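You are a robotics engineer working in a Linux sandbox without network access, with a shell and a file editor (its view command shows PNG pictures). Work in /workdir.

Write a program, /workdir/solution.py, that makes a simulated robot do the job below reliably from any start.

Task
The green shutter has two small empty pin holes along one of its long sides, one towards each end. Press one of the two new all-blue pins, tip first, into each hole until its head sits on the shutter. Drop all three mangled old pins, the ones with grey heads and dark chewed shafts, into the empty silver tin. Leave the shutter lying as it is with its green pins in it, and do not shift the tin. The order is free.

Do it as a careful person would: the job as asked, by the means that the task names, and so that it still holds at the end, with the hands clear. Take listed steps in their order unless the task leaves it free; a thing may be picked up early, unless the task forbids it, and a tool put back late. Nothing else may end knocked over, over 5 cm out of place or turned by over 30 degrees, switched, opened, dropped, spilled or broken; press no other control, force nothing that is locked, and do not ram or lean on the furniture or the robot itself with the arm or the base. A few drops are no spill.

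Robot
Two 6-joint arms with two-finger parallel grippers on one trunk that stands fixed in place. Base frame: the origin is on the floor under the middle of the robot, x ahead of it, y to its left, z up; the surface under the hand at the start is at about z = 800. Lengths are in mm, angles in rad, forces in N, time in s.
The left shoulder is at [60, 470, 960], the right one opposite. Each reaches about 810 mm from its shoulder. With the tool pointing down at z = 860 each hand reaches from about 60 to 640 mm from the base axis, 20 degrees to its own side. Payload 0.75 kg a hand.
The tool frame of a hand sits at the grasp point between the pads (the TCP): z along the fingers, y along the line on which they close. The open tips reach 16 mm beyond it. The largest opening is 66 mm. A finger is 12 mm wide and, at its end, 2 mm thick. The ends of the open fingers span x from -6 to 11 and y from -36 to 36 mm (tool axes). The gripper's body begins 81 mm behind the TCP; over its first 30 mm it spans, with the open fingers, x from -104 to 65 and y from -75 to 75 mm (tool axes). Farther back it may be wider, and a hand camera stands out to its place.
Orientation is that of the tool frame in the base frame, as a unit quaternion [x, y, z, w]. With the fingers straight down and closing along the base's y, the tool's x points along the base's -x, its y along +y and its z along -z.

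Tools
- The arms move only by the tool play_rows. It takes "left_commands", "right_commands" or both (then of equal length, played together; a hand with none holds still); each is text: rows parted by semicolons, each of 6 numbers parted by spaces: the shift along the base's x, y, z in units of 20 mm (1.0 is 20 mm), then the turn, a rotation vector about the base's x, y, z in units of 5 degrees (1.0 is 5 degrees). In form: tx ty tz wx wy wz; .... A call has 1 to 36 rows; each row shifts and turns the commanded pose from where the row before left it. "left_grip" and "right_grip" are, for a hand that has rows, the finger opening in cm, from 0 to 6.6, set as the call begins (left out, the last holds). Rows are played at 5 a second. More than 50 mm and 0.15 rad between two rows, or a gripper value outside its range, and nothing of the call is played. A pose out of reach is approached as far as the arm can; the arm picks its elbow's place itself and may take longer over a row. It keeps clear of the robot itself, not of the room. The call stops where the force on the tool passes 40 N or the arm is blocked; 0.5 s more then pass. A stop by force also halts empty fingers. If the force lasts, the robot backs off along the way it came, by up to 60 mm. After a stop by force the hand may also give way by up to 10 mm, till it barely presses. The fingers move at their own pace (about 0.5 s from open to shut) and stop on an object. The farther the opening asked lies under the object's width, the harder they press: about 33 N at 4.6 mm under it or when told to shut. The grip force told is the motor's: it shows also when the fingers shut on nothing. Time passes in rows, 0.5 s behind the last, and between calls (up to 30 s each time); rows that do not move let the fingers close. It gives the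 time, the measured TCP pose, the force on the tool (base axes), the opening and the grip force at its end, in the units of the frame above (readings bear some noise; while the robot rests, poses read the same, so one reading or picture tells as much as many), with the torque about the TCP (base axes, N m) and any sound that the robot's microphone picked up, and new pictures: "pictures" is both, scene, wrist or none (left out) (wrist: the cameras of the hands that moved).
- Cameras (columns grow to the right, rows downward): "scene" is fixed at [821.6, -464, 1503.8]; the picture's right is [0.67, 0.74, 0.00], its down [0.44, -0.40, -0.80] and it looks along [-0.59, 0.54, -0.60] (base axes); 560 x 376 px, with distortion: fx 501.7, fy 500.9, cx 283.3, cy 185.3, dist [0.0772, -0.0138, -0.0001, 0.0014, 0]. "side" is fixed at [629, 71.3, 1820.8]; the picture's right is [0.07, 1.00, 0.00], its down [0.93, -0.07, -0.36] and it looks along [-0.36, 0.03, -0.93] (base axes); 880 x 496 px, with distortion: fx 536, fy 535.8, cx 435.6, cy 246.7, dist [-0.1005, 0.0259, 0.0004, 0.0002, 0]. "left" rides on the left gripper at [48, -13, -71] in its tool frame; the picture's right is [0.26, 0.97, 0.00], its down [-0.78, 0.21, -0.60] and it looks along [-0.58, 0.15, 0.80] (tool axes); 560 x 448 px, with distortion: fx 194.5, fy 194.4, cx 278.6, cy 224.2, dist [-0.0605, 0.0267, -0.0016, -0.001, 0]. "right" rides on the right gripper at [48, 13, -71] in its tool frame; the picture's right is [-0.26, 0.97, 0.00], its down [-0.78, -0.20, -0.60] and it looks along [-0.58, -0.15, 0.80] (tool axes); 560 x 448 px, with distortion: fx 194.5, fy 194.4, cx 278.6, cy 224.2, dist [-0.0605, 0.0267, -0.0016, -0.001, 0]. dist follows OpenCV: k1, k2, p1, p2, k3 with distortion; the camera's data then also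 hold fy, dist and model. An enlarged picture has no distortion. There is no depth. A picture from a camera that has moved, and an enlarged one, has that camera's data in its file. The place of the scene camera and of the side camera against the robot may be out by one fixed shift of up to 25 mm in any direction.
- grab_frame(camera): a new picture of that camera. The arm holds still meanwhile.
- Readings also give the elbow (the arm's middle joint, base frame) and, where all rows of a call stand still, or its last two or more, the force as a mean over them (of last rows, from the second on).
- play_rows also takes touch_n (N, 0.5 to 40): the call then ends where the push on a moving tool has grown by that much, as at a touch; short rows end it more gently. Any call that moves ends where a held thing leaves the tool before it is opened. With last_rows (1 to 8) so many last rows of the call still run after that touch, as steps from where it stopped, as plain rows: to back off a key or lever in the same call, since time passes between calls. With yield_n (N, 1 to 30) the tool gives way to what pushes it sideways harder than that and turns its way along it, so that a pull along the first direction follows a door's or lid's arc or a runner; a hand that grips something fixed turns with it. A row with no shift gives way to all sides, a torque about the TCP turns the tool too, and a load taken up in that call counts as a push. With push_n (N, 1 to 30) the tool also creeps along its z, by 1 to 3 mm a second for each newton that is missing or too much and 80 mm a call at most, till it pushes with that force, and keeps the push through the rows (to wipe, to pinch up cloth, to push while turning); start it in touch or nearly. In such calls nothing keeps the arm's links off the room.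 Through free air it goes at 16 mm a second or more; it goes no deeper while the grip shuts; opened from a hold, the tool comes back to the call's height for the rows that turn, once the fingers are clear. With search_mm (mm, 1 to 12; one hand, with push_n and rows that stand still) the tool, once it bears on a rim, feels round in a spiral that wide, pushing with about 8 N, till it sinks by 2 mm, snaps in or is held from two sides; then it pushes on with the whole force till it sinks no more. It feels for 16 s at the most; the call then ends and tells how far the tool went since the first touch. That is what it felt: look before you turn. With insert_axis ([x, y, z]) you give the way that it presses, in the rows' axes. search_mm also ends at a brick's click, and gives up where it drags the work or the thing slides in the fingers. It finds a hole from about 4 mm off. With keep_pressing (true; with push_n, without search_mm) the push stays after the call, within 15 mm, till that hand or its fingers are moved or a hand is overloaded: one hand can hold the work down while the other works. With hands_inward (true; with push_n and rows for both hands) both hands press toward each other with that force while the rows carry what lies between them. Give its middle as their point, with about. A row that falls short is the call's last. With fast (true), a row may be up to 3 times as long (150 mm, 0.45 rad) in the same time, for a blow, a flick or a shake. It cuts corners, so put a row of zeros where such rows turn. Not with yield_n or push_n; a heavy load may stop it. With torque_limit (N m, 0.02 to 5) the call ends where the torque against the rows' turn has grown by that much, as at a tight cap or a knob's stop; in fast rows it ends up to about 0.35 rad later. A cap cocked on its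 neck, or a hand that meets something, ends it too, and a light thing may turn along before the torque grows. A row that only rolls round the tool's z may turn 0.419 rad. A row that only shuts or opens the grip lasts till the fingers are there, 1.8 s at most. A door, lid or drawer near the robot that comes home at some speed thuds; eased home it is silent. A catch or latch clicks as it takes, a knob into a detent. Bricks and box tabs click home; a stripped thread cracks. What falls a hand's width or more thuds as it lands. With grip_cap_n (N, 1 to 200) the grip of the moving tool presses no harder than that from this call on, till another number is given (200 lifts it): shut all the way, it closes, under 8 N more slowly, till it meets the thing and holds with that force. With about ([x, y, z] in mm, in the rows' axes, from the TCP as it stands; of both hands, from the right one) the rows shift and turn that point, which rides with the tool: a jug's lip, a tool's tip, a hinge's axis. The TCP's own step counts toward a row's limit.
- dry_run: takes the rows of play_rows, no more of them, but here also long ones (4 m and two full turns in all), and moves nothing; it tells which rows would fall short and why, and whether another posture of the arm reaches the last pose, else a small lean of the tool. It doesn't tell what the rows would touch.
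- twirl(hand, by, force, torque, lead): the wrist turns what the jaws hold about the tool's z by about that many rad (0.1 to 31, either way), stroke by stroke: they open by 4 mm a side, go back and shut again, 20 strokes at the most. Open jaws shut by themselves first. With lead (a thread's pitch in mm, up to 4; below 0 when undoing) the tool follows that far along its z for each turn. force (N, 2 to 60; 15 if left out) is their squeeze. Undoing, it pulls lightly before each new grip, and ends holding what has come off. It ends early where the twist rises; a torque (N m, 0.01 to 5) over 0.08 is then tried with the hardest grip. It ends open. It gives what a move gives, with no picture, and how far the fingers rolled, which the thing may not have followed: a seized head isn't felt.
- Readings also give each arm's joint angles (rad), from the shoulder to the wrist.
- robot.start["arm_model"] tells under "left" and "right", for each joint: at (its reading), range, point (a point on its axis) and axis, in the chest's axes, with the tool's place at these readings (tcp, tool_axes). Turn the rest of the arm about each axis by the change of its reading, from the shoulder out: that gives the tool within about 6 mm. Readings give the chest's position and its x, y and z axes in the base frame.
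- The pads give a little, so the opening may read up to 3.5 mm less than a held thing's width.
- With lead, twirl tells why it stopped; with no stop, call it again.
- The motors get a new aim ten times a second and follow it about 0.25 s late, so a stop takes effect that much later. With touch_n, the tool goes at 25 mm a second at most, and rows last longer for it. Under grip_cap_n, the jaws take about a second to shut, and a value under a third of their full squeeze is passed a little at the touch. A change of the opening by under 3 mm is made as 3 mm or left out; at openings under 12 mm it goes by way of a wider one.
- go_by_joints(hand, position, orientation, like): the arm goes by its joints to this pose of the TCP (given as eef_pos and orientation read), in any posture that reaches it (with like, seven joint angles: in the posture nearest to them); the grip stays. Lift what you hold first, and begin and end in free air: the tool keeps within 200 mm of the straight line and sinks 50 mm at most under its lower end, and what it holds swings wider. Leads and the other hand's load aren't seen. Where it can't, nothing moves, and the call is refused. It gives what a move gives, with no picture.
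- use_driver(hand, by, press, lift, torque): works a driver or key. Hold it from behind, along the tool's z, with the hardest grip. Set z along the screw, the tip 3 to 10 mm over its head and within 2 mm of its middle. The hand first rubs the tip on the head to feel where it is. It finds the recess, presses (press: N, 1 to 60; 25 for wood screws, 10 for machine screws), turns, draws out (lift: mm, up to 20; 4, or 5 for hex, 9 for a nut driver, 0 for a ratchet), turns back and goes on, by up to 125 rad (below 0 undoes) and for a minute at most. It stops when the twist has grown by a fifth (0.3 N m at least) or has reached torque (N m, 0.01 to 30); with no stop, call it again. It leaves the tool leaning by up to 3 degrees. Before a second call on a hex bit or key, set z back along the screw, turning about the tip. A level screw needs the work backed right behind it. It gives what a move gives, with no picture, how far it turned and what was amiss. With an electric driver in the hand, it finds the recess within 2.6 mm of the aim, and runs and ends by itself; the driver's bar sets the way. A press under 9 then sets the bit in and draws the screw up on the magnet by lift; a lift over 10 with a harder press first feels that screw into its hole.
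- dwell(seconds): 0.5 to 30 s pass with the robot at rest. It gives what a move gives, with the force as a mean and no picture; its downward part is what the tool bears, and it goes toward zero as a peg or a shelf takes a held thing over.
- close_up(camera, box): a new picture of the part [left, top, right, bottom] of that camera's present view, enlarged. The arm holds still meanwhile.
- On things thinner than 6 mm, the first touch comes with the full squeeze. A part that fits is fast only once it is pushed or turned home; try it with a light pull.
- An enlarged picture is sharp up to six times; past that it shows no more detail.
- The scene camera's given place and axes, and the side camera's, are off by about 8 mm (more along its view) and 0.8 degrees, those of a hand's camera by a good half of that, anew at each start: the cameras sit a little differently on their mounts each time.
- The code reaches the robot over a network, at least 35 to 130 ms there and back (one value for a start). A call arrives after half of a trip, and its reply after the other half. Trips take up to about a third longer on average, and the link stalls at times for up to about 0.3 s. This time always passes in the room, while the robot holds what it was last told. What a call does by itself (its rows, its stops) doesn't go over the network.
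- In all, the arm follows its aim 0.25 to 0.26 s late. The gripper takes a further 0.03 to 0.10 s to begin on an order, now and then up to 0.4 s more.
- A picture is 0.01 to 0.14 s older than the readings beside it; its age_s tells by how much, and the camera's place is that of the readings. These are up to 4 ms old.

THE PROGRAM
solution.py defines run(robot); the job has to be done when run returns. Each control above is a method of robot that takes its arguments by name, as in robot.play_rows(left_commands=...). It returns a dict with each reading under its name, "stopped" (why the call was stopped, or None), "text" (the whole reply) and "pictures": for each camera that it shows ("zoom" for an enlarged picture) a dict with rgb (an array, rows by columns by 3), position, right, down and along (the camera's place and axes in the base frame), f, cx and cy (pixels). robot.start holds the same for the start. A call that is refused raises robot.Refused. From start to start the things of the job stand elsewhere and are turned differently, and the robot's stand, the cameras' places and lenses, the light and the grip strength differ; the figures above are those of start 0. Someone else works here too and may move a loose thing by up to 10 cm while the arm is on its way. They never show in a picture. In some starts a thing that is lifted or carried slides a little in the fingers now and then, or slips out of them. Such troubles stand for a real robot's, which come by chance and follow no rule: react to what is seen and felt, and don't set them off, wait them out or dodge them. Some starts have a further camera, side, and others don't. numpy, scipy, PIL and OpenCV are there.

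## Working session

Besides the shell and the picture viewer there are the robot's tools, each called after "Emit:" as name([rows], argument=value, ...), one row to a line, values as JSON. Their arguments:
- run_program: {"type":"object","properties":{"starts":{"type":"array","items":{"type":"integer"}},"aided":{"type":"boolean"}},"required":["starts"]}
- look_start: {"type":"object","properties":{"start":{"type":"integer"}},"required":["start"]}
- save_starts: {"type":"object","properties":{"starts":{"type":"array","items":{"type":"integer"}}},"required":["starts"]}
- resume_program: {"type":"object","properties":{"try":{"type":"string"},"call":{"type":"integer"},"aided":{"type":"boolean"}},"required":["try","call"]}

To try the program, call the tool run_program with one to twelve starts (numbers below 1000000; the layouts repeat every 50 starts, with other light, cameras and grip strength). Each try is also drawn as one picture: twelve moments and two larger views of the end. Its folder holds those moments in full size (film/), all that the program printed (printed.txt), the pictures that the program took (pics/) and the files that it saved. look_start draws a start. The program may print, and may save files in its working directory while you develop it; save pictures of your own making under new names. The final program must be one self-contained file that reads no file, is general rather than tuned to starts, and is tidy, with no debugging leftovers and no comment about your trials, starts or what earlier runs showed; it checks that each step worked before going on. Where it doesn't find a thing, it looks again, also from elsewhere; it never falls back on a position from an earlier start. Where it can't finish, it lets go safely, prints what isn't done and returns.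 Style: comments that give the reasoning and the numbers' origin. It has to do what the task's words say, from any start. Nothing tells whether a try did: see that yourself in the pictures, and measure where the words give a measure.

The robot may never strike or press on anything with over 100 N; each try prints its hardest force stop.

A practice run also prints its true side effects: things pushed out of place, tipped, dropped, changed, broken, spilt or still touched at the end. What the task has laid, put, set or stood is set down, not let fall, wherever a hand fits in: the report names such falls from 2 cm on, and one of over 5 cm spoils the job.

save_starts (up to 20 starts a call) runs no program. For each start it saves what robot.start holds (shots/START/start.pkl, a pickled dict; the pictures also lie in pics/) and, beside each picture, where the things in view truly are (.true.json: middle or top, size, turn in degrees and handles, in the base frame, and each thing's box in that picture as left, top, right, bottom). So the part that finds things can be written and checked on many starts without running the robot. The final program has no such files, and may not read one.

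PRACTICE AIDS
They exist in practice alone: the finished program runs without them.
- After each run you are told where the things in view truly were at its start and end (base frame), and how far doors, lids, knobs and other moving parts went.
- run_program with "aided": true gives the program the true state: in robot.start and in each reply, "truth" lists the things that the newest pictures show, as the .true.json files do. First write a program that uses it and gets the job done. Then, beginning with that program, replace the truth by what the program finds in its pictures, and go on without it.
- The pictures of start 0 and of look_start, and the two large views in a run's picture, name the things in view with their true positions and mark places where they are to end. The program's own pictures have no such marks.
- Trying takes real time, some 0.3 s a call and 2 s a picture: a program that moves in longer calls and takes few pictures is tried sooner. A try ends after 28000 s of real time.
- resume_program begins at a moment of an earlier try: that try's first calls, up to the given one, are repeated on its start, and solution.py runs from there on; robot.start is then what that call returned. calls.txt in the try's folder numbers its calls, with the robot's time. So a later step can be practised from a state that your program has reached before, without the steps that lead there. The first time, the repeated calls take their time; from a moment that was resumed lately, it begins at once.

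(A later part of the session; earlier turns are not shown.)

```bash
cd /workdir && cat src/p1.py src/p3.py
```

```text
"""Drop the three old pins into the tin and press the two new ones into the shutter.

Everything is found with the hand cameras. The arms' readings are off by millimetres and
degrees, so each thing is measured again from close by, in the posture that will work on
it, and by its known size; heights are felt. Lengths are in mm, angles in rad.
"""
from dataclasses import dataclass

import cv2
import numpy as np
from scipy import ndimage, optimize
from scipy.spatial.transform import Rotation

X, Y, Z = np.eye(3)
DEG = np.pi / 180

# Sizes of the things of the job.
TABLE = 800.0
SHUTTER_TOP = TABLE + 89        # 25 thick, on battens of 64
HOLE_RADIUS = 4.2
HOLE_TO_EDGE = 20.0
HOLE_SPACING = 1090.0
TIN_TOP = TABLE + 74
TIN_INNER, TIN_OUTER = 42.0, 53.0   # radii of the rim
PIN_LENGTH = 76.0
PIN_RADIUS, HEAD_RADIUS, HEAD_HEIGHT = 3.8, 9.0, 4.5
RIB_WIDTH = 8.6
PIN_SLOPE = 4 * DEG             # a lying pin rests on its head's rim and on its tip

# The hand, in tool axes.
FINGERTIP = np.array([0, 0, 16.0])
PAD = np.array([0, 0, 11.5])    # where a pin that was taken off a flat top crosses the pads


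class Setback(Exception):
    """A step did not work; the hand is free to try again."""


# ---------------------------------------------------------------- geometry

def unit(v):
    return np.asarray(v, float) / np.linalg.norm(v)


def level(v):
    """The horizontal part of a vector."""
    return np.asarray(v, float) * [1, 1, 0]


def compass(angle):
    return np.array([np.cos(angle), np.sin(angle), 0])


def bearing(v):
    return np.arctan2(v[1], v[0])


def turn(vector):
    return cv2.Rodrigues(np.asarray(vector, float))[0]


def rotvec(matrix):
    return Rotation.from_matrix(matrix).as_rotvec()


def leaning(side, lean):
    """Tool axes with the camera towards `side` and the fingers swung that way by `lean`."""
    x = np.cos(lean) * side + np.sin(lean) * Z
    z = np.sin(lean) * side - np.cos(lean) * Z
    return np.column_stack([x, np.cross(z, x), z])


class Chain:
    """Kinematics of one arm: a turning shoulder, two pitch joints and a ball wrist."""

    def __init__(self, model, chest, chest_axes):
        self.used = [j for j, (low, high) in enumerate(model["range"]) if high > low]
        self.at = np.array(model["at"])[self.used]
        self.limits = np.array(model["range"])[self.used]
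        self.points = np.array(model["point"])[self.used] @ chest_axes + chest
        self.axes = np.array([unit(model["axis"][j]) for j in self.used]) @ chest_axes
        self.tcp = np.array(model["tcp"]) @ chest_axes + chest
        self.tool = turn(rotvec((np.array(model["tool_axes"]) @ chest_axes).T))
        self.shoulder = self.points[1]

    def forward(self, q):
        """Position, axes and Jacobian of the tool."""
        R, t, joints = np.eye(3), np.zeros(3), []
        for axis, point, angle in zip(self.axes, self.points, q - self.at):
            axis, point = R @ axis, R @ point + t
            step = turn(axis * angle)
            R, t = step @ R, step @ (t - point) + point
            joints.append((axis, point))
        p = R @ self.tcp + t
        axes, points = np.transpose(joints, (1, 0, 2))
        return p, R @ self.tool, np.hstack([np.cross(axes, p - points), axes]).T

    def inverse(self, p, R, spare=0.0):
        """Joint angles, elbow up, that stay `spare` clear of limits and of the straight
        elbow and wrist; None if there are none."""
        s, e, w = self.points[[1, 2, 4]]
        a = self.axes
        goal = p + R @ self.tool.T @ (w - self.tcp) - s
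        upper, fore = np.linalg.norm(e - s), np.linalg.norm(w - e)
        bend, bend_at = [(v @ v - upper ** 2 - fore ** 2) / (2 * upper * fore) for v in (goal, w - s)]
        if not -1 < bend < np.cos(0.1 + spare):
            return None
        d = np.zeros(6)
        d[0] = a[0, 2] * (bearing(goal) - bearing(w - s))
        d[2] = np.arccos(bend) - np.arccos(bend_at)
        d[1] = np.arcsin(unit(e - s + turn(a[2] * d[2]) @ (w - e))[2]) - np.arcsin(unit(goal)[2])
        rest = (turn(a[0] * d[0]) @ turn(a[1] * d[1]) @ turn(a[2] * d[2])).T @ R @ self.tool.T
        d[4] = np.arccos(np.clip(a[3] @ rest @ a[5], -1, 1)) - self.at[4]
        before, after = np.cross(a[3], turn(a[4] * d[4]) @ a[5]), np.cross(a[3], rest @ a[5])
        d[3] = np.arctan2(np.cross(before, after) @ a[3], before @ after)
        d[5] = rotvec((turn(a[3] * d[3]) @ turn(a[4] * d[4])).T @ rest) @ a[5]
        q = (self.at + d + np.pi) % (2 * np.pi) - np.pi
        inside = np.all((q > self.limits[:, 0] + spare / 2) & (q < self.limits[:, 1] - spare / 2))
        return q if inside and q[4] > 0.1 + spare else None


class View:
    """A picture of a hand's camera, with the place of the camera and of the fingers."""

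    def __init__(self, picture, arm):
        self.rgb = picture["rgb"].astype(np.float32)
        self.position, self.axes = arm.point(arm.eye), arm.eye_axes @ arm.R.T
        self.p, self.R, self.gap = arm.p, arm.R, arm.gap
        self.focal = np.array([picture["f"], picture.get("fy", picture["f"])])
        self.centre = np.array([picture["cx"], picture["cy"]])

    def pixel(self, points):
        d = (np.asarray(points) - self.position) @ self.axes.T
        return d[..., :2] / np.maximum(d[..., 2:], 1e-3) * self.focal + self.centre

    def rays(self, pixels):
        d = ((np.asarray(pixels) - self.centre) / self.focal) @ self.axes[:2] + self.axes[2]
        return d / np.linalg.norm(d, axis=-1, keepdims=True)

    def onto(self, points, origin, normal=Z):
        """Where the lines of sight to these points meet a plane."""
        d = np.asarray(points) - self.position
        return self.position + d * ((origin - self.position) @ normal / (d @ normal))[..., None]

    def hidden(self, points):
        """Which points the gripper may cover: all that lie behind the fingertips' upper corners,
        but for the slot between the fingers."""
        at = (self.onto(points, self.p + self.R @ FINGERTIP, self.R[:, 2]) - self.p) @ self.R
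        aside = np.abs(at[..., 1]) - self.gap / 2
        ahead = (np.asarray(points) - self.position) @ self.R[:, 2] > 0
        return ~ahead | (at[..., 0] < -25) | ((aside > -2.5) & (at[..., 0] < 8.5))

    def sample(self, points, blur=0.7):
        """Colours at a grid of points, and which of the points are in the picture."""
        uv = self.pixel(points).astype(np.float32)
        smooth = cv2.GaussianBlur(self.rgb, (0, 0), blur)
        colours = cv2.remap(smooth, uv, None, cv2.INTER_LINEAR, borderMode=cv2.BORDER_REPLICATE)
        return colours, np.all((uv >= 0) & (uv <= np.array(self.rgb.shape[1::-1]) - 1), axis=-1)


def grid(origin, first, second, along_first, along_second):
    return origin + along_first[:, None, None] * first + along_second[None, :, None] * second


# ---------------------------------------------------------------- the arm

def box_points(xs, ys, zs, spacing=25):
    ticks = [np.linspace(low, high, int((high - low) / spacing) + 2) for low, high in (xs, ys, zs)]
    return np.stack(np.meshgrid(*ticks), axis=-1).reshape(-1, 3)


# The hand's outline in tool axes: finger rail, camera, the box opposite it, wrist, and the
# fingers, which widen from their tips, at the opening that takes a pin.
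HAND = np.vstack([box_points((-32, 32), (-76, 76), (-105, -74)),
                  box_points((32, 68), (-25, 25), (-92, -66)),
                  box_points((-104, -32), (-28, 28), (-140, -96)),
                  box_points((-42, 42), (-42, 42), (-240, -105), 42),
                  box_points((-28, 28), (-38, 38), (-56, -44)),
                  box_points((-17, 17), (-32, 32), (-32, -30)),
                  box_points((-13, 13), (-26, 26), (-17, -15))])
# The middle of that part of a hand camera's picture which the fingers leave free.
GAZE = unit([-0.12, 0, 1])


class Arm:
    """One arm with its camera. `p` and `R` are the pose as read, `aim_p` and `aim_R` as commanded."""

    def __init__(self, robot, name):
        start = robot.start
        self.robot, self.name, self.side = robot, name, 1 if name == "left" else -1
        self.chain = Chain(start["arm_model"][name], np.array(start["chest position"]),
                           np.array(start["chest axes"]))
        self.skew = np.eye(3)                               # the true tool axes in the read ones
        self.read(start)
        self.aim_p, self.aim_R = self.p, self.R
        self.lens = start["pictures"][name]
        self.eye = (self.lens["position"] - self.p) @ self.R    # the camera in tool axes
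        self.eye_axes = np.array([self.lens[k] for k in ("right", "down", "along")]) @ self.R
        self.load = np.zeros((0, 3))                        # ends of a held pin, in tool axes

    def read(self, reply):
        name = self.name
        self.p = np.array(reply[name + "_eef_pos"], float)
        self.R = Rotation.from_quat(reply[name + "_orientation"]).as_matrix() @ self.skew
        self.q = np.array(reply[name + "_joint angles"])[self.chain.used]
        self.force = np.array(reply.get(name + "_mean force", reply[name + "_force"]))
        self.gap = reply[name + "_finger_gap"]

    def point(self, in_tool):
        return self.p + np.asarray(in_tool, float) @ self.R.T

    def jacobian(self):
        return self.chain.forward(self.q)[2]

    def play(self, rows, grip=None, **options):
        """Play rows of (shift, rotation vector); a stop resets the command to the pose read."""
        if grip is not None:
            options[self.name + "_grip"] = grip / 10
        for first in range(0, len(rows), 36):
            part = np.array(rows[first:first + 36])
            units = part / ([20] * 3 + [5 * DEG] * 3)
            options[self.name + "_commands"] = ";".join(" ".join(f"{v:.5f}" for v in row) for row in units)
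            reply = self.robot.play_rows(**options)
            self.read(reply)
            for row in part:
                self.aim_p, self.aim_R = self.aim_p + row[:3], turn(row[3:]) @ self.aim_R
            log(self.name[0], "t%.1f n%d" % (reply["clock"], len(part)), "is", self.p, "lag", self.aim_p - self.p, rotvec(self.aim_R @ self.R.T) / DEG, "F", self.force, "gap", self.gap, (reply["stopped"] or "")[:120], reply.get("heard", ""))  #D
            if reply["stopped"]:
                self.aim_p, self.aim_R = self.p, self.R
                break
        return reply

    def step(self, shift, rotation=(0, 0, 0), pace=20, **options):
        """A straight move at `pace` mm a row, and a row of rest to come to a stand."""
        count = int(max(np.linalg.norm(shift) / pace, np.linalg.norm(rotation) / 0.1)) + 1
        return self.play([np.r_[shift, rotation] / count] * count + [np.zeros(6)], **options)

    def grip(self, opening):
        self.play([np.zeros(6)] * 4, grip=opening)

    def settle(self, p, R, within=2.0, tries=4):
        """Bring the reading to a pose; the command has to lead it by the joints' friction."""
        for _ in range(tries):
            shift, rotation = p - self.p, rotvec(R @ self.R.T)
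            if np.linalg.norm(shift) < within and np.linalg.norm(rotation) < 1.5 * DEG:
                return
            self.step(shift, rotation, pace=12)

    def look(self, box):
        picture = self.robot.close_up(camera=self.name, box=[int(v) for v in box])["pictures"]["zoom"]
        view = View(picture, self)
        keep(self, view)  #D
        return view

    def look_at(self, point, radius):
        """An enlarged picture of a ball round a point; six times is as sharp as it gets."""
        rows, columns = self.lens["rgb"].shape[:2]
        wide = View(self.lens, self)
        uv = wide.pixel(point + radius * np.vstack([wide.axes, -wide.axes]))
        half = np.clip(np.max(np.ptp(uv, axis=0) / [columns, rows]) / 2, 1 / 12, 1 / 2) * np.array([columns, rows])
        middle = np.clip((uv.min(axis=0) + uv.max(axis=0)) / 2, half, [columns, rows] - half)
        return self.look(np.r_[middle - half, middle + half])

    def place_to_see(self, point, R, distance):
        """Where the tool, turned as R, has a point in the middle of its free view."""
        return point - R @ (self.eye + distance * GAZE)

    def set_level(self, normal, point):
        """Correct the tool's tilt by a face that is level but was seen with this normal.
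        Returns the corrected place of a point seen with it."""
        righting = turn(np.cross(normal, Z))
        change = self.R.T @ righting @ self.R
        self.skew, self.R, self.aim_R = self.skew @ change, self.R @ change, self.aim_R @ change
        self.chain.tool = self.chain.tool @ change
        log("   skew", rotvec(self.skew) / DEG)  #D
        return self.p + righting @ (point - self.p)

    def reaches(self, *poses):
        return all(self.chain.inverse(p, R, spare=0.2) is not None for p, R in poses)

    def feel_down(self, point, lowest, row=(0, 0, -1, 0, 0, 0)):
        """Lower a point of the tool in steps of 2 mm till it no longer follows (True) or is down
        at `lowest` (False). The force reading holds more friction than such a touch, so it is
        the lag that tells; the arm gives about 1 N for each mm of it."""
        heights = [self.point(point)[2]]
        while heights[-1] > lowest:
            stopped = self.play([np.array(row), np.array(row), np.zeros(6)])["stopped"]
            heights.append(self.point(point)[2])
            if stopped:
                raise Setback("stopped while feeling down")
            # Before the first movement the steps only take up the shoulder's slack.
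            begun = heights[0] - heights[-1] > 1.5 or self.force[2] > 14 or len(heights) > 15
            if len(heights) > 2 and begun and heights[-3] - heights[-1] < 1.0:
                return True
        return False

    def outline(self, p, R):
        return p + np.vstack([HAND, FINGERTIP, self.load]) @ R.T

    def travel(self, p, R, room, margin=25):
        """Go to a pose through free air, `margin` above all that is known to stand there.

        The tool turns as it would if the joints went evenly from posture to posture, which
        keeps the wrist off its limits. The way is straight in plan where the arm can do that.
        """
        start, goal = self.chain.inverse(self.aim_p, self.aim_R), self.chain.inverse(p, R)
        if goal is None:
            raise Setback("out of reach")
        start = self.q if start is None else start
        shares = np.linspace(0, 1, 25)
        swing = [self.chain.forward(start + s * (goal - start))[:2] for s in shares]
        straight = [(self.aim_p + s * (p - self.aim_p), axes) for s, (_, axes) in zip(shares, swing)]
        for way in (straight, swing):
            need = np.array([max(0, margin - room.clearance(self.outline(*pose))) for pose in way])
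            # Rise before an obstacle and sink only after the last one.
            need = ndimage.maximum_filter1d(need, 3)
            lift = np.minimum(np.maximum.accumulate(need), np.maximum.accumulate(need[::-1])[::-1])
            way = [(place + up * Z, axes) for (place, axes), up in zip(way, lift)]
            postures = [self.chain.inverse(*pose) for pose in way[1:]]
            if all(q is not None for q in postures) and np.abs(np.diff(postures, axis=0)).max() < 1:
                break
        else:
            raise Setback("no way there")
        way = [(self.aim_p, self.aim_R)] + way + [(p, R)]
        places, axes = np.array([pose[0] for pose in way]), [pose[1] for pose in way]
        turns = [rotvec(b @ a.T) for a, b in zip(axes, axes[1:])]
        # At most 30 mm and 0.11 rad a row; the rows are shorter at both ends.
        cost = np.maximum(np.linalg.norm(np.diff(places, axis=0), axis=1) / 20, np.linalg.norm(turns, axis=1) / 0.075)
        marks = np.r_[0, np.cumsum(cost + 1e-6)]
        s = np.linspace(0, 1, int(marks[-1]) + 3)
        at = np.interp((3 * s ** 2 - 2 * s ** 3) * marks[-1], marks, np.arange(len(way)))
        poses = []
        for x in at:
            k = min(int(x), len(turns) - 1)
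            poses.append((places[k] + (x - k) * (places[k + 1] - places[k]), turn((x - k) * turns[k]) @ axes[k]))
        rows = [np.r_[b[0] - a[0], rotvec(b[1] @ a[1].T)] for a, b in zip(poses, poses[1:])]
        stopped = self.play(rows + [np.zeros(6)])["stopped"]
        if stopped:
            raise Setback("stopped on the way")
```

```bash
cd /workdir && cat src/p2.py
```

```text
# ---------------------------------------------------------------- seeing

@dataclass(eq=False)
class Pin:
    """A lying pin: `middle` is on its axis, `way` runs level from head to tip."""
    middle: np.ndarray
    way: np.ndarray
    new: bool
    floor: float        # height of what it lies on
    distance: float     # from the camera that saw it

    def at(self, from_head):
        """The point of the axis that far from the top of the head."""
        return self.middle + (from_head - PIN_LENGTH / 2) * (self.way - np.tan(PIN_SLOPE) * Z)


class Plan:
    """A picture redrawn from straight above for one height, `cell` mm to a pixel."""

    def __init__(self, view, middle, radius, cell=1.0):
        ticks = np.arange(-radius, radius + cell / 2, cell)
        self.view, self.cell = view, cell
        self.points = grid(middle, X, Y, ticks, ticks)
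        self.rgb, self.seen = view.sample(self.points)
        self.seen &= ~view.hidden(self.points)

    def blur(self, image, mm):
        return cv2.GaussianBlur(image.astype(np.float32), (0, 0), mm / self.cell)

    def ground(self, mm):
        """The colours with everything narrower than about half of `mm` taken out."""
        return cv2.medianBlur(self.rgb.astype(np.uint8), int(mm / self.cell) | 1).astype(np.float32) + 1

    def oddness(self):
        """How far each colour is from the ground round it: 0.5 and more on a pin, under 0.3 in a shadow."""
        ground = self.ground(35)
        return np.linalg.norm(self.rgb - ground, axis=2) / np.linalg.norm(ground, axis=2)

    def index(self, points):
        return (np.asarray(points)[..., :2] - self.points[0, 0, :2]) / self.cell

    def read(self, image, points):
        """Values of an image of this plan at points in its plane; 0 beyond it."""
        return ndimage.map_coordinates(image, np.moveaxis(self.index(points), -1, 0), order=1)


def blueness(rgb):
    """Blue over green: above 1 on a new pin, and well below it on all else in this warm light."""
    return rgb[..., 2] / (rgb[..., 1] + 4)


def olive(rgb):
    """The shutter's paint has nearly as much green as red; wood and floor have far less."""
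    return (rgb[..., 1] > 0.72 * rgb[..., 0]) & (rgb[..., 2] < 0.9 * rgb[..., 1])


def find_pins(view, middle, radius, floor):
    """The pins that lie on a flat top: a bar with a wider head, and clear ground all round."""
    plan = Plan(view, level(middle) + (floor + HEAD_RADIUS - 1) * Z, radius)
    ground = plan.ground(35)
    odd = np.minimum(plan.blur(plan.oddness(), 1.3), 0.6) * plan.seen
    ground_fits = olive(ground) if floor > TABLE else ground[..., 2] < 0.33 * ground[..., 0]
    places = plan.points[(odd > 0.3) & ground_fits & (np.indices(odd.shape).sum(axis=0) % 2 == 0)]
    # Probes as (distance from the head's top, offset to the side).
    solid = [(s, 0) for s in range(12, 64, 10)] + [(3.5, -6), (3.5, 6)]
    clear = [(s, y) for s in (22, 44, 66) for y in (-11, 11)] + [(-13, 0), (88, 0)]
    probes = np.array(solid + clear) - [PIN_LENGTH / 2, 0]
    around = np.where(plan.seen, odd, 0.3)
    best, ways = np.zeros(len(places)), np.zeros((len(places), 3))
    for angle in np.arange(0, 360, 5) * DEG:
        way = compass(angle)
        offsets = probes @ [way, np.cross(Z, way)]
        live = np.nonzero(plan.read(odd, places[:, None] + offsets[[0, 5]]).min(axis=1) > 0.25)[0]
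        on = plan.read(odd, places[live, None] + offsets[:len(solid)])
        off = plan.read(around, places[live, None] + offsets[len(solid):])
        score = (on.min(axis=1) + on.mean(axis=1)) / 2 - off.max(axis=1)
        score[on.min(axis=1) < off.max(axis=1) + 0.05] = 0
        better = score > best[live]
        best[live[better]], ways[live[better]] = score[better], way
    pins = []
    while len(best) and best.max() > 0.27:
        k = best.argmax()
        blue = np.percentile(plan.read(blueness(plan.rgb), places[k] + np.arange(-28, 25)[:, None] * ways[k]), 75)
        # Old pins are grey; gaps in the furniture and shadows on it are brown.
        if blue > 0.42:
            pins.append(Pin(places[k] - Z, ways[k], blue > 0.97, floor, np.linalg.norm(places[k] - view.position)))
            log("   pin", places[k], round(bearing(ways[k]) / DEG), "score %.2f blue %.2f" % (best[k], blue))  #D
        gaps = places - places[k]
        best[(np.abs(gaps @ ways[k]) < 45) & (np.abs(gaps @ np.cross(Z, ways[k])) < 10)] = 0
    return pins


def fit_pin(view, pin):
    """Fit the pin's outline to a close picture. Its apparent length gives its distance, so
    the result holds relative to the camera whatever the error of the arm's reading."""
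    plan = Plan(view, pin.middle, 55, cell=0.4)
    gain = np.where(plan.seen, np.clip(plan.oddness() - 0.33, -0.2, 0.2), 0).astype(np.float32)
    ring = np.linspace(0, 2 * np.pi, 20, endpoint=False)
    # Convex parts as rings (distance from the head's top, radius); the ribs count by their mean width.
    parts = [[(0, 3), (2.5, HEAD_RADIUS), (HEAD_HEIGHT, HEAD_RADIUS)], [(4, 3.2), (69, 3.4), (PIN_LENGTH, 0)]]

    def moved(x):
        scale = np.exp(x[3] / 60)
        middle = view.position + scale * (pin.middle + [x[0], x[1], 0] - view.position)
        return Pin(middle, turn(Z * x[2] / 40) @ pin.way, pin.new, pin.floor, pin.distance * scale)

    def misfit(x):
        guess = moved(x)
        circle = np.outer(np.cos(ring), Z) + np.outer(np.sin(ring), np.cross(Z, guess.way))
        mask = np.zeros(gain.shape, np.uint8)
        for part in parts:
            points = view.onto(np.vstack([guess.at(s) + r * circle for s, r in part]), pin.middle)
            corners = (plan.index(points)[:, ::-1] * 16).astype(np.int32)
            cv2.fillConvexPoly(mask, cv2.convexHull(corners), 255, cv2.LINE_AA, 4)
        return -np.sum(mask * gain)

    x = np.zeros(4)
    for size in (3, 1.5):
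        simplex = x + size * np.vstack([np.zeros(4), np.eye(4)])
        x = optimize.minimize(misfit, x, method="Nelder-Mead",
                              options={"initial_simplex": simplex, "xatol": 0.1, "fatol": 1e3}).x
    return moved(x)


def find_tin(view, middle, radius):
    """Centre of the tin's rim and how clearly it shows: the rim is a band of concentric edges."""
    plan = Plan(view, level(middle) + TIN_TOP * Z, radius)
    d_x, d_y = np.gradient(np.log(plan.blur(plan.rgb, 0.8) + 25), axis=(0, 1))
    # Edge directions as doubled angles, so that light-to-dark and dark-to-light add up.
    edges = ((d_x + 1j * d_y) ** 2).sum(axis=2)
    edges *= ndimage.binary_erosion(plan.seen, iterations=3) / (np.abs(edges) + 0.003)
    offsets = np.add.outer(np.arange(-58, 59), 1j * np.arange(-58, 59))
    band = (np.abs(offsets) > TIN_INNER - 2) & (np.abs(offsets) < TIN_OUTER + 2)
    kernel = band * np.exp(2j * np.angle(offsets)) / band.sum()
    score = sum(cv2.filter2D(part(edges), -1, part(kernel), borderType=cv2.BORDER_CONSTANT)
                for part in (np.real, np.imag))
    k = np.unravel_index(score.argmax(), score.shape)
    return plan.points[k], score[k]


def fit_tin(view, centre):
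    """The rim's centre from its outer edge, where bare metal gives way to the orange worktop
    (or its mirror image in the tin's wall); the rim's apparent size gives its distance."""
    angles, radii = np.arange(0, 360, 4) * DEG, np.arange(TIN_OUTER - 10, TIN_OUTER + 10, 0.25)
    points = centre + np.array([compass(a) for a in angles])[:, None] * radii[:, None]
    rgb, seen = view.sample(points)
    warmth = (rgb[..., 0] - rgb[..., 2]) / (rgb[..., 0] + rgb[..., 2] + 20)
    rise = ndimage.gaussian_filter1d(warmth, 3, axis=1, order=1)
    good = (seen & ~view.hidden(points)).all(axis=1) & (rise.max(axis=1) > 0.012)
    edge = points[np.arange(len(angles)), rise.argmax(axis=1)][good, :2]
    if len(edge) < 30:
        return None
    fit = optimize.least_squares(lambda x: np.linalg.norm(edge - x[:2], axis=1) - x[2],
                                 [*centre[:2], TIN_OUTER], loss="cauchy", f_scale=0.7)
    if np.sum(np.abs(fit.fun) < 1.2) < 30:
        return None
    return view.position + (np.r_[fit.x[:2], centre[2]] - view.position) * TIN_OUTER / fit.x[2]


def find_holes(view, middle, radius):
    """Empty pin holes, the darkest first: spots of their size with plain shutter all round."""
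    plan = Plan(view, level(middle) + SHUTTER_TOP * Z, radius)
    ground = plan.ground(25)
    shade = plan.blur(plan.rgb.sum(axis=2) / ground.sum(axis=2), 1.0)
    spots = plan.points[(shade < 0.6) & (shade == ndimage.minimum_filter(shade, 11)) & olive(ground) & plan.seen]
    circle = np.array([compass(a) for a in np.arange(0, 360, 15) * DEG])
    square = grid(np.zeros(3), X, Y, *[np.arange(-6.0, 7)] * 2).reshape(-1, 3)
    holes = []
    for spot in spots:
        for _ in range(2):
            spot = spot + np.average(square, axis=0, weights=(plan.read(shade, spot + square) < 0.7) + 1e-6)
        inner, outer = plan.read(shade, spot + 2 * circle), plan.read(shade * plan.seen, spot + 8.5 * circle)
        if inner.max() < 0.7 and np.mean(np.abs(outer - 1) < 0.16) > 0.9:
            holes.append((inner.max() + 2 * outer.std(), spot))
            log("   hole", spot, "%.2f %.3f" % (inner.max(), outer.std()))  #D
    return [spot for _, spot in sorted(holes, key=lambda hole: hole[0])]


def fit_hole(view, centre):
    """Centre and normal of a hole from its outline: the cone of sight through a circle
    of known size fixes both. None if too little of the outline shows."""
    angles, radii = np.arange(0, 360, 2) * DEG, np.arange(0.5, 1.6, 0.015) * HOLE_RADIUS
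    points = centre + np.array([compass(a) for a in angles])[:, None] * radii[:, None]
    rgb, seen = view.sample(points, blur=1)
    grey = rgb.mean(axis=2)
    rise = np.gradient(grey, axis=1)
    weight = np.maximum(rise - 0.4 * rise.max(axis=1, keepdims=True), 0) + 1e-9
    weight *= np.abs(np.arange(len(radii)) - rise.argmax(axis=1)[:, None]) < 12
    edge = (points * weight[..., None]).sum(axis=1) / weight.sum(axis=1)[:, None]
    good = seen.all(axis=1) & (grey[:, 0] < 0.7 * grey[:, -1])
    good &= ~ndimage.maximum_filter1d(blueness(rgb).max(axis=1) > 1, 15, mode="wrap")
    if good.mean() < 0.7:
        return None
    rays = edge[good] - view.position

    def flat(tilt):
        d = rays @ turn([tilt[0], tilt[1], 0])
        return d[:, :2] / -d[:, 2:]

    first = flat([0, 0])
    fit = optimize.least_squares(lambda x: np.linalg.norm(flat(x) - x[2:4], axis=1) / x[4] - 1,
                                 [0, 0, *first.mean(axis=0), 1.41 * first.std(axis=0).mean()],
                                 loss="soft_l1", f_scale=0.02)
    if np.median(np.abs(fit.fun)) > 0.03:
        return None
    axes = turn([*fit.x[:2], 0])
    return view.position + axes @ np.r_[fit.x[2:4], -1] * HOLE_RADIUS / fit.x[4], axes @ Z


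def find_head(view, hole):
    """Centre of the head of a pin that stands in a hole: the largest round blue patch there."""
    plan = Plan(view, hole + 3 * Z, 45, cell=0.25)
    blue = ndimage.binary_fill_holes(ndimage.binary_closing(blueness(plan.rgb) > 0.9, iterations=3)) & plan.seen
    depth = ndimage.distance_transform_edt(blue) * plan.cell
    if depth.max() < 0.7 * HEAD_RADIUS:
        return None
    centre = plan.points[depth > 0.9 * depth.max()].mean(axis=0)
    return view.position + (centre - view.position) * HEAD_RADIUS / depth.max()


def best_match(image, template):
    """Where in an image the middle of a template fits best, in pixels from the image's middle."""
    scores = cv2.matchTemplate(image.astype(np.float32), template.astype(np.float32), cv2.TM_CCORR)
    return np.unravel_index(scores.argmax(), scores.shape) - (np.array(scores.shape) - 1) / 2


def contrast_template(inside, reach):
    """Weights that give the mean inside a shape less the mean round it."""
    return (inside & reach) / np.sum(inside & reach) - (~inside & reach) / np.sum(~inside & reach)


def find_eye(view):
    """Place of a hand's camera in tool axes, from the sight lines to the two fingertips' corners."""
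    cell = 0.2
    ticks, near = np.arange(-85, 86) * cell, np.arange(-30, 31) * cell
    up, out = np.meshgrid(near, near, indexing="ij")
    # Seen from the camera, a finger runs outward and a little down from its tip's inner corner.
    finger = contrast_template((out > 0) & (up < -0.35 * np.maximum(out - 2, 0)), np.hypot(up, out) < 6)
    across, targets = [], []
    for side in (-1, 1):
        corner = FINGERTIP + [6, side * view.gap / 2, 0]
        axes = np.array([view.R[:, 0], side * view.R[:, 1]])
        green = view.sample(grid(view.p + view.R @ corner, *axes, ticks, ticks))[0][..., 1]
        dark, bright = np.percentile(green, [8, 70])
        shift = best_match(np.clip((bright - green) / (bright - dark), 0.3, 0.7), finger) * cell
        ray = unit(view.p + view.R @ corner + shift @ axes - view.position) @ view.R
        across.append(np.eye(3) - np.outer(ray, ray))
        targets.append(across[-1] @ corner)
    eye, residue = np.linalg.lstsq(np.vstack(across), np.hstack(targets), rcond=None)[:2]
    log("   eye", eye, residue, view.gap)  #D
    return eye if residue[0] < 1 else None


def find_tip(view, expected):
    """The point of the held new pin, in tool axes; None if it is not near `expected`.

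    The sight line is exact, the distance along it only as good as the ribs' width gives it.
    """
    origin = view.p + view.R @ expected
    sight = unit(origin - view.position)
    aside = unit(np.cross(sight, view.R @ (expected - PAD)))
    ahead = np.cross(aside, sight)
    cell = 0.1
    along, across = np.arange(-220, 201) * cell, np.arange(-140, 141) * cell
    points = grid(origin, ahead, aside, along, across)
    rgb, seen = view.sample(points, blur=1)
    blue = ndimage.binary_opening(blueness(rgb) > 1, iterations=2) & seen
    rows = np.nonzero(blue.sum(axis=1) * cell > 2)[0]
    if len(rows) * cell < 8:
        return None
    end = rows[-1]
    # The ribs' envelope, taken over 5 mm, which is more than their pitch.
    ribs = ndimage.maximum_filter1d(blue, 50, axis=0)[max(end - 130, 0):end - 50]
    width = np.median(ribs.sum(axis=1)) * cell
    middle = int(np.median(np.nonzero(blue[max(end - 60, 0):end])[1]))
    # The cone mirrors its surroundings, so it shows only as a departure from the smooth ground.
    window = np.s_[max(end - 30, 0):end + 90, max(middle - 60, 0):middle + 61]
    patch = rgb[window]
    if patch.shape[:2] != (120, 121):
        return None
    s, y = (np.indices(patch.shape[:2]) - np.array([30, 60])[:, None, None]) * cell
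    terms = np.stack([np.ones_like(s), s, y, s * s, s * y, y * y], axis=-1)
    free = (s + np.abs(y) > 5) & (s > -1)
    ground = free
    for _ in range(3):
        departure = np.linalg.norm(patch - terms @ np.linalg.lstsq(terms[ground], patch[ground], rcond=None)[0], axis=2)
        noise = np.median(departure[free])
        ground = free & (departure < 2 * noise)
    s, y = (np.indices((41, 41)) - 20) * cell
    cone = contrast_template(np.abs(y) < -0.67 * s, np.hypot(s, y) < 2)
    strength = np.percentile(departure[30:45, 50:71], 30)
    row, column = best_match(np.clip(departure, 2 * noise, max(strength, 4 * noise))[:, 20:-20], cone) + [59.5, 60]
    apex = points[window][0, 0] + cell * (row * ahead + column * aside)
    log("   tip width %.2f blue end %.1f apex %.1f %.1f noise %.1f strength %.1f" % (width, along[end], row * cell - 3, column * cell - 6, noise, strength))  #D
    return (view.position + (apex - view.position) * RIB_WIDTH / width - view.p) @ view.R
```

```bash
cd /workdir && cat src/p4.py src/p5.py src/dev.py exp.py off.py
```

```text
# ---------------------------------------------------------------- the room and the choice of moves

OPENING = 32.0                  # clears a pin's head by 7 mm a side
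GRASP_FROM_HEAD = 37.0          # nearer the head, the widening fingers would pinch its rim
NEW_PIN_LEANS = (35 * DEG, 31 * DEG)    # more would bring the hand's box down on other pins
OLD_PIN_LEANS = (20 * DEG, 35 * DEG, 10 * DEG, 28 * DEG, 0)


class Room:
    """What is known of the worktop."""

    def __init__(self):
        self.holes = {}     # by the name of the arm on their side
        self.tin = None
        self.pins = []

    def edge(self, y):
        """x of the shutter's near edge."""
        if len(self.holes) < 2:
            return -np.inf
        left, right = self.holes["left"], self.holes["right"]
        return right[0] + (left[0] - right[0]) * (y - right[1]) / (left[1] - right[1]) - HOLE_TO_EDGE

    def clearance(self, points, but=None, margin=10):
        """Least height of points over what stands under them or within `margin` of there."""
        # The battens' ends stand out from under the shutter by 17 mm.
        beyond = points[:, 0] - self.edge(points[:, 1]) + margin
        height = np.select([beyond > 0, beyond > -12], [SHUTTER_TOP, SHUTTER_TOP - 25], TABLE)
        if self.tin is None:
            return (points[:, 2] - np.maximum(height, TIN_TOP)).min()
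        radius = np.linalg.norm(level(points - self.tin), axis=1)
        height = np.maximum(height, TIN_TOP * (radius < TIN_OUTER + margin) - 50 * (radius < TIN_INNER - margin))
        for pin in self.pins:
            if pin is not but:
                near = (np.abs((points - pin.middle) @ pin.way) < PIN_LENGTH / 2 + margin) & (
                    np.abs((points - pin.middle) @ np.cross(Z, pin.way)) < HEAD_RADIUS + margin)
                height = np.maximum(height, near * (pin.floor + 2 * HEAD_RADIUS))
        return (points[:, 2] - height).min()

    def note(self, pins):
        """Enter sightings; of two of the same pin the one from nearer by counts."""
        for pin in pins:
            same = [old for old in self.pins if np.linalg.norm(level(old.middle - pin.middle)) < 35]
            if all(pin.distance < old.distance for old in same):
                self.pins = [old for old in self.pins if old not in same] + [pin]


@dataclass
class Grasp:
    """A hold across a pin's shaft, with the camera towards its tip (sense 1) or its head (-1)."""
    arm: Arm
    sense: int
    lean: float

    def pose(self, pin):
        R = leaning(self.sense * pin.way, self.lean)
        return pin.at(GRASP_FROM_HEAD) - R @ PAD, R

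    def axis(self):
        """The held pin's direction on the camera's side, in tool axes."""
        angle = self.lean + self.sense * PIN_SLOPE
        return np.array([np.cos(angle), 0, np.sin(angle)])

    def possible(self, pin, room):
        p, R = self.pose(pin)
        look = self.arm.place_to_see(pin.middle, R, 200)
        return (self.arm.reaches((p, R), (p + 50 * Z, R), (look, R))
                and min(room.clearance(place + HAND @ R.T, but=pin) for place in (p, look)) > 8)


def plan_drop(grasp, room):
    """The pose that hangs a pin, held so, best into the tin, as (merit, offset from the rim's
    centre, tool axes); None if the arm has none. Steep and deep is good."""
    arm, best = grasp.arm, None
    outward = bearing(room.tin - arm.chain.shoulder)
    for swing in np.arange(-90, 91, 15) * DEG:
        for pitch in np.arange(30, 76, 5) * DEG:
            R = leaning(-compass(outward + swing), -pitch)
            steep = -(R @ grasp.axis())[2]
            for depth in (15, 10, 5, 0, -5):
                offset = -depth * Z - R @ PAD
                merit = 60 * min(steep, 0.95) + depth - 3 * abs(swing)
                if steep < 0.75 or (best and merit <= best[0]):
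                    break
                if room.clearance(room.tin + offset + HAND @ R.T) > 10:
                    if arm.reaches((room.tin + offset, R), (room.tin + offset + 70 * Z, R),
                                   (arm.place_to_see(room.tin, R, 200), R)):
                        best = merit, offset, R
                    break
    return best


def grasps_for(pin, arms, room):
    """The possible holds on a pin from which one of these arms can finish with it, the best first."""
    found = []
    for arm in arms:
        for rank, lean in enumerate(NEW_PIN_LEANS if pin.new else OLD_PIN_LEANS):
            for sense in (1,) if pin.new else (1, -1):
                grasp = Grasp(arm, sense, lean)
                if grasp.possible(pin, room) and (pin.new or plan_drop(grasp, room)):
                    reach = np.linalg.norm(level(pin.middle - arm.chain.shoulder))
                    found.append((40 * rank + reach - 10 * sense, grasp))
    return [grasp for _, grasp in sorted(found, key=lambda entry: entry[0])]


def free_places(pin, room):
    """Ways to lay a pin along the clear strip before the shutter, the nearest first."""
    places = []
    for y in np.arange(room.holes["right"][1] + 120, room.holes["left"][1] - 120, 20):
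        middle = np.array([room.edge(y) - 100, y, TABLE + 7])
        patch = middle + box_points((-20, 20), (-50, 50), (0, 0), 10)
        if room.clearance(patch, but=pin) > 0 and np.linalg.norm(level(middle - room.tin)) > 120:
            places += [Pin(middle, way, pin.new, TABLE, np.inf) for way in (Y, -Y)]
    return sorted(places, key=lambda place: np.linalg.norm(place.middle - pin.middle))


def plan_relay(pin, arms, finishers, room):
    """A hold on an awkward pin and a place to lay it from which it can be finished."""
    holds = [Grasp(arm, sense, lean) for lean in sorted(OLD_PIN_LEANS) for arm in arms for sense in (1, -1)]
    holds = [grasp for grasp in holds if grasp.possible(pin, room)]
    for place in free_places(pin, room):
        grasp = next((grasp for grasp in holds if grasp.possible(place, room)), None)
        if grasp and grasps_for(place, finishers, room):
            return grasp, place
    return None, None


# ---------------------------------------------------------------- the steps of the job

def park(arm, room):
    """Up and out to the arm's own side, clear of the work and of the other arm."""
    arm.travel(np.array([260, 580 * arm.side, 1060.0]), leaning(-X, 0), room)


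def hover(arm, room, point, R, distance):
    arm.travel(arm.place_to_see(point, R, distance), R, room)


def wide_views(arm):
    """The upper half of the camera's picture, which the fingers leave free, in two enlargements."""
    rows, columns = arm.lens["rgb"].shape[:2]
    return [arm.look([left * columns, 0, (left + 0.56) * columns, 0.56 * rows]) for left in (0, 0.44)]


def measure_hole(arm, near, radius):
    """Centre and normal of the empty hole near a point, or None."""
    view = arm.look_at(near, radius)
    spots = find_holes(view, near, 1.6 * radius)
    return fit_hole(view, spots[0]) if spots else None


def locate_hole(arm, room):
    """Find the hole on an arm's side, and on the way learn how its camera sits and how the
    tool is tilted."""
    down = leaning(-X, 0)
    for x, y in ((440, 540), (440, 400), (440, 680), (540, 540), (350, 540), (540, 400), (540, 680)):
        arm.travel(np.array([x, y * arm.side, SHUTTER_TOP + 170]), down, room)
        spots = [spot for view in wide_views(arm) for spot in find_holes(view, view.position, 240)]
        for spot in spots:
            # From the side, at 45 degrees, the hole's outline shows a tilt best.
            arm.travel(spot + [-15, -105 * arm.side, 110] - down @ arm.eye, down, room)
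            found = measure_hole(arm, spot, 40)
            if found:
                found = measure_hole(arm, found[0], 18)
            if found and found[1][2] > np.cos(9 * DEG):
                eye = find_eye(arm.look_at(arm.point(FINGERTIP), 42))
                arm.grip(36); find_eye(arm.look_at(arm.point(FINGERTIP), 42)); arm.grip(66)  #D
                hole = found[0]
                if eye is not None:
                    hole, arm.eye = hole + arm.R @ (eye - arm.eye), eye
                room.holes[arm.name] = arm.set_level(found[1], hole)
                log("HOLE", arm.name, room.holes[arm.name])  #D
                return
    raise Setback("no hole found")


def survey(arm, room, stations, floors=(TABLE,)):
    """Look down at the worktop from above these (distance before the shutter's edge, y)."""
    for before, y in stations:
        target = np.array([room.edge(y) - before, y, TABLE])
        hover(arm, room, target, leaning(-X, 0), 330)
        for view in wide_views(arm):
            for floor in floors:
                room.note(find_pins(view, view.position, 300, floor))
            centre, score = find_tin(view, view.position, 260)
            log("   tin", centre, "%.2f" % score)  #D
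            if score > max(0.28, room.tin_score):
                room.tin, room.tin_score = centre, score


def locate_tin(arm, room, R):
    """Measure the tin afresh, with the tool turned as R. True if it stood where it was thought to."""
    hover(arm, room, room.tin, R, 200)
    view = arm.look_at(room.tin, 110)
    centre, score = find_tin(view, room.tin, 170)
    rim = fit_tin(view, centre) if score > 0.2 else None
    log("   tin", centre, "%.2f" % score, rim)  #D
    if rim is None or abs(rim[2] - TIN_TOP) > 25:
        raise Setback("tin not seen")
    moved, room.tin = np.linalg.norm(rim - room.tin), rim
    return moved < 25


def pick(grasp, pin, room):
    """Take a pin off the flat, looking at it twice on the way."""
    arm = grasp.arm
    for distance in (200, 150, 150):
        hover(arm, room, pin.middle, grasp.pose(pin)[1], distance)
        view = arm.look_at(pin.middle, 0.5 * distance)
        seen = [other for other in find_pins(view, pin.middle, 150, pin.floor) if other.new == pin.new]
        room.pins.remove(pin)
        if not seen:
            raise Setback("pin not there")
        was, pin = pin, fit_pin(view, min(seen, key=lambda other: np.linalg.norm(other.middle - pin.middle)))
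        room.pins = [other for other in room.pins if np.linalg.norm(level(other.middle - pin.middle)) > 20] + [pin]
        log("   fitted", pin.middle, bearing(pin.way) / DEG)  #D
        shift = np.linalg.norm(level(pin.middle - was.middle))
        if (shift > 25 or pin.way @ was.way < 0.95) and not grasp.possible(pin, room):
            raise Setback("pin has moved")
        if distance < 200 and shift < 10:
            break
    p, R = grasp.pose(pin)
    arm.step(p + 32 * Z - arm.aim_p, rotvec(R @ arm.aim_R.T), pace=12, grip=OPENING)
    arm.step(-18 * Z, pace=6)
    arm.settle(level(p) + arm.p[2] * Z, R, tries=2)
    if not arm.feel_down(FINGERTIP, pin.floor - 25):
        raise Setback("nothing under the fingers")
    log("   grasp error", (arm.p - p) @ R, true(arm, "pin"))  #D
    arm.step(2 * Z)
    arm.grip(0)
    room.pins.remove(pin)
    arm.load = PAD + np.outer([-1, 1], grasp.axis() * PIN_LENGTH / 2)
    arm.step(55 * Z, pace=8)
    check_hold(arm)
    return pin


def check_hold(arm):
    """The shaft reads about 6.5 mm; empty fingers read 0, and the head over 12."""
    if not 2.5 < arm.gap < 10:
        raise Setback("no pin in the fingers")


def lay(grasp, place, room):
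    """Set the held pin down on the worktop."""
    arm = grasp.arm
    p, R = grasp.pose(place)
    arm.travel(p + 60 * Z, R, room)
    arm.step(-30 * Z, pace=8)
    arm.feel_down(FINGERTIP, TABLE - 15)
    let_go(arm)
    room.pins.append(place)


def let_go(arm):
    arm.grip(OPENING)
    arm.load = np.zeros((0, 3))
    arm.step(60 * Z, pace=10)


def drop_in_tin(grasp, room):
    arm = grasp.arm
    for _ in range(4):
        plan = plan_drop(grasp, room)
        if plan is None:
            raise Setback("tin out of reach")
        _, offset, R = plan
        log("   drop", plan[0], offset, R[:, 2] * 10)  #D
        if locate_tin(arm, room, R):
            break
    p = room.tin + offset
    arm.step(p + 60 * Z - arm.p, pace=12)
    arm.settle(p + 55 * Z, R, within=4, tries=2)
    check_hold(arm)
    if arm.step(p - arm.p, pace=8)["stopped"]:
        raise Setback("stopped over the tin")
    arm.settle(p, R, within=4, tries=1)
    check_hold(arm)
    log("   over tin", true(arm))  #D
    arm.grip(26)
    arm.load = np.zeros((0, 3))
    arm.step(60 * Z, pace=10)
    hover(arm, room, room.tin, R, 200); arm.look_at(room.tin, 60)  #D


class Insertion:
    """Sets the held new pin into a hole.

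    The pin's end is blunt and has 0.4 mm of play, while the joints stick and slip by about
    1 mm. So the pin comes down leaning, with the low edge of its end dipping into the hole,
    and a roll of the wrist, the finest move there is, draws it on to the hole's far wall and
    stands it up. It leans against the pads, since it would pivot between them the other way.
    """

    LEAN = 15 * DEG
    SHORT = 3.0         # how far before the hole's centre the tip comes down

    def __init__(self, grasp, room):
        self.arm, self.room = grasp.arm, room
        self.tip = PAD + (PIN_LENGTH - GRASP_FROM_HEAD) * grasp.axis()
        self.hole = room.holes[self.arm.name]
        for angle in (45, 55, 35, 65, 75):
            self.ahead = compass(-self.arm.side * angle * DEG)
            self.sweep = -self.arm.side * np.cross(Z, self.ahead)    # towards the shutter's edge
            poses = [self.pose(height * Z, lean) for height in (-25, 40) for lean in (0, self.LEAN)]
            if self.arm.reaches(*poses):
                break

    def pose(self, offset, lean):
        """The tool's pose with the tip at an offset from the hole and the pin's top leaning
        the way of the sweep."""
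        axis = unit(self.tip - PAD)
        R = leaning(-self.ahead, np.arctan2(axis[2], axis[0]) - np.pi / 2)
        R = turn(np.cross(R @ axis, -Z)) @ R
        R = turn(R[:, 2] * -lean / (np.cross(R[:, 2], R @ axis) @ self.sweep)) @ R
        return self.hole + offset - R @ self.tip, R

    def offset(self):
        """The tip's place from the hole's centre: along the sweep, ahead and up."""
        return np.array([self.sweep, self.ahead, Z]) @ (self.arm.point(self.tip) - self.hole)

    def shoulder_row(self):
        """1 mm down by the shoulder alone, so that the other joints stay stuck where they are."""
        row = self.arm.jacobian()[:, 1]
        return row / -(row[2] + np.cross(row[3:], self.arm.R @ self.tip)[2])

    def rolled(self):
        """How the tip moves for a radian of roll."""
        return np.cross(self.arm.R[:, 2], self.arm.R @ self.tip)

    def miss(self):
        """How far ahead of the hole's centre the tip would pass in sinking and rolling from here."""
        row = self.shoulder_row()
        moves = np.column_stack([self.rolled(), row[:3] + np.cross(row[3:], self.arm.R @ self.tip), -self.ahead])
        return np.linalg.solve(moves, self.hole - self.arm.point(self.tip))[2]

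    def see_tip(self, view):
        tip = find_tip(view, self.tip)
        log("   tip", tip)  #D
        if tip is None:
            raise Setback("pin askew")
        return tip

    def approach(self):
        """Come over the hole, and see how the pin has stood the carrying."""
        arm = self.arm
        arm.travel(*self.pose(40 * Z - 25 * self.ahead - 10 * self.sweep, 0), self.room)
        check_hold(arm)
        found = measure_hole(arm, self.hole, 35)
        if found is None:
            raise Setback("hole not seen")
        self.hole = arm.set_level(found[1], found[0])
        self.tip = self.see_tip(arm.look_at(arm.point(self.tip), 22))
        self.check_pin()

    def check_pin(self):
        free = self.tip - PAD
        if not (24 < np.linalg.norm(free) < 56 and 22 * DEG < np.arctan2(free[2], free[0]) < 62 * DEG):
            raise Setback("pin askew")

    def gauge(self):
        """Stand the tip on the shutter beside the hole. It then lies in the plane that the hole's
        outline gives, which fixes its distance from the camera on the hole's own scale."""
        arm = self.arm
        beside = -11 * self.sweep
        arm.settle(*self.pose(beside + 20 * Z, 0), within=4, tries=2)
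        arm.step(-12 * Z, pace=4)
        sighted = self.see_tip(arm.look_at(arm.point(self.tip), 16))
        if not arm.feel_down(self.tip, self.hole[2] - 14, self.shoulder_row()):
            raise Setback("nothing under the tip")
        view = arm.look_at(self.hole, 16)
        spots = find_holes(view, self.hole, 24)
        found = fit_hole(view, spots[0] if spots else view.onto(self.hole, SHUTTER_TOP * Z))
        log("   gauge", self.offset(), found, true(arm, "new"))  #D
        self.see_tip(view)  #D
        if found is None:
            raise Setback("hole not seen")
        self.hole = arm.set_level(found[1], found[0])
        self.tip = (view.__class__(arm.lens, arm).onto(arm.point(sighted), self.hole) - arm.p) @ arm.R
        log("   gauged tip", self.tip, "hole", self.hole, self.offset())  #D
        self.lift(8)
        self.check_pin()

    def lift(self, height):
        for _ in range(6):
            if self.offset()[2] > height - 2:
                return
            self.arm.step((height - self.offset()[2] + 3) * Z, pace=4)

    def attempt(self, bias):
        """One try at the hole, aimed `bias` ahead of it. True if the pin went in."""
        arm = self.arm
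        p, R = self.pose(-self.SHORT * self.sweep + 7 * Z, self.LEAN)
        arm.step(p - arm.p + max(0, arm.p[2] - p[2]) * Z, rotvec(R @ arm.R.T), pace=5)
        found = fit_hole(arm.look_at(self.hole, 12), self.hole)
        if found:
            log("   hole again", found[0] - self.hole, found[1] / DEG)  #D
            self.hole = found[0]
        for _ in range(10):
            short, _, height = self.offset()
            error = self.miss() - bias
            log("   hover", self.offset(), "miss %.2f" % error)  #D
            if abs(error) < 0.45 and abs(short + self.SHORT) < 1.3:
                break
            arm.step(-error * self.ahead - (short + self.SHORT) * self.sweep + max(0, 4 - height) * Z)
        arm.feel_down(self.tip, self.hole[2] - 4, self.shoulder_row())
        log("   down", self.offset(), "miss %.2f" % self.miss()); arm.look_at(self.hole, 12)  #D
        roll = (2 - self.offset()[0]) / (self.rolled() @ self.sweep)
        arm.play([np.r_[0, 0, 0, arm.R[:, 2] * roll / 8]] * 8 + [np.zeros(6)])
        log("   swept", self.offset(), true(arm, "new")); arm.look_at(self.hole, 12)  #D
        upright = rotvec(self.pose(0 * Z, 0)[1] @ arm.R.T)
        shift = (np.eye(3) - turn(upright)) @ arm.R @ self.tip - 1.5 * self.sweep - 4 * Z
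        arm.play([np.r_[shift, upright] / 8] * 8 + [np.zeros(6)])
        log("   upright", self.offset(), true(arm, "new")); arm.look_at(self.hole, 12)  #D
        if self.offset()[2] < -1.5:
            arm.feel_down(self.tip, self.hole[2] - 24)
            log("   sunk", self.offset(), true(arm, "new"))  #D
        return self.offset()[2] < -7

    def run(self):
        self.approach()
        for biases in ((0, 0.9, -0.9), (0, 1.6, -1.6), (0.5, -0.5, 2.3, -2.3)):
            self.gauge()
            for bias in biases:
                if self.attempt(bias):
                    log("INSERTED", bias)  #D
                    arm = self.arm
                    arm.step(2 * Z)
                    arm.grip(OPENING)
                    arm.load = np.zeros((0, 3))
                    arm.step(-60 * arm.R[:, 2], pace=8)
                    return self.hole
                self.lift(7)
        raise Setback("pin would not go in")


def press(arm, room):
    """Push the pin that stands in this arm's hole home with the shut fingertips."""
    hole, R = room.holes[arm.name], leaning(-X, 0)
    arm.step((hole[2] + 100 - arm.point(FINGERTIP)[2]) * Z)
    for _ in range(2):
        arm.travel(arm.place_to_see(hole, R, 200), R, room, margin=90)
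        head = find_head(arm.look_at(hole, 45), hole)
        log("   head", head, true(arm, "new"))  #D
        if head is None:
            raise Setback("no pin in the hole")
        arm.travel(arm.place_to_see(head, R, 125), R, room)
        head = find_head(arm.look_at(head, 25), head - 3 * Z)
        log("   head", head)  #D
        p = head - R @ FINGERTIP
        arm.step(p + 32 * Z - arm.p, pace=10, grip=0)
        arm.step(-16 * Z, pace=6)
        arm.settle(level(p) + arm.p[2] * Z, R, within=1.2, tries=4)
        arm.feel_down(FINGERTIP, hole[2] - 15)
        log("   on head", arm.point(FINGERTIP) - head, true(arm, "new"))  #D
        clicked = False
        for _ in range(16):
            reply = arm.step(-4 * Z, pace=2)
            clicked = clicked or "click" in str(reply.get("heard", ""))
            if reply["stopped"] or arm.force[2] > (26 if clicked else 34):
                break
        log("   pressed", clicked, arm.point(FINGERTIP) - head, true(arm, "new"))  #D
        arm.step((arm.p[2] - arm.aim_p[2] + 50) * Z, pace=8)
        if clicked:
            return


import pickle
np.set_printoptions(precision=1, suppress=True, linewidth=220)
LOGF = open("log.txt", "w")
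KEPT = []
def log(*a): print(*a, file=LOGF, flush=True)
def keep(arm, view):
    KEPT.append(dict(name=arm.name, p=arm.p, R=arm.R, gap=arm.gap, eye=arm.eye, position=view.position, axes=view.axes, focal=view.focal, centre=view.centre))
    log("   pic", len(KEPT) - 1)
    pickle.dump(KEPT, open("views.pkl", "wb"))
def true(arm, name=None):
    t = arm.robot.grab_frame(camera=arm.name).get("truth", [])
    return [(x["name"][:7], x.get("centre"), x.get("tilt"), x.get("yaw")) for x in t if name is None or name in x["name"]]
def run(robot):
    room=Room(); room.tin_score=0; arms=[Arm(robot,n) for n in ('left','right')]
    for a in arms: park(a,room)
    for a in arms: locate_hole(a,room)
    mid=(room.holes['left'][1]+room.holes['right'][1])/2
    for a in arms:
        survey(a,room,[(95,mid+a.side*y) for y in ((360,80) if a.side>0 else (360,120))]); park(a,room)
    log('ROOM',room.tin,[(p.middle,p.new) for p in room.pins])
    for new in (False,True):
        for pin in [p for p in room.pins if p.new==new]:
            try:
                g=grasps_for(pin,arms if not new else [arms[0] if pin.middle[1]>mid else arms[1]],room)[0]; a=g.arm
                log('PIN',pin.middle,a.name,g.sense,g.lean/DEG)
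                pick(g,pin,room)
                if new:
                    room.holes[a.name]=Insertion(g,room).run(); press(a,room)
                else: drop_in_tin(g,room)
            except Setback as e:
                log('SETBACK',e); a.step(50*Z)
            park(a,room)
import pickle,glob,time,sys
from sheet import sheet
exec(open('src/p1.py').read()+open('src/p2.py').read())
np.set_printoptions(precision=1, suppress=True, linewidth=220)
def log(*a): pass
def views(run):
    K=pickle.load(open(f'runs/{run}/views.pkl','rb')); fs=sorted(glob.glob(f'runs/{run}/pics/*zoom.png'),key=lambda f:int(f.split('/')[-1].split('_')[0])); out=[]
    for k,f in zip(K,fs):
        v=View.__new__(View); v.__dict__.update(k); v.rgb=cv2.imread(f)[:,:,::-1].astype(np.float32); v.file=f; out.append(v)
    return out
def bgr(x): return np.clip(x[...,::-1],0,255).astype(np.uint8).copy()
```

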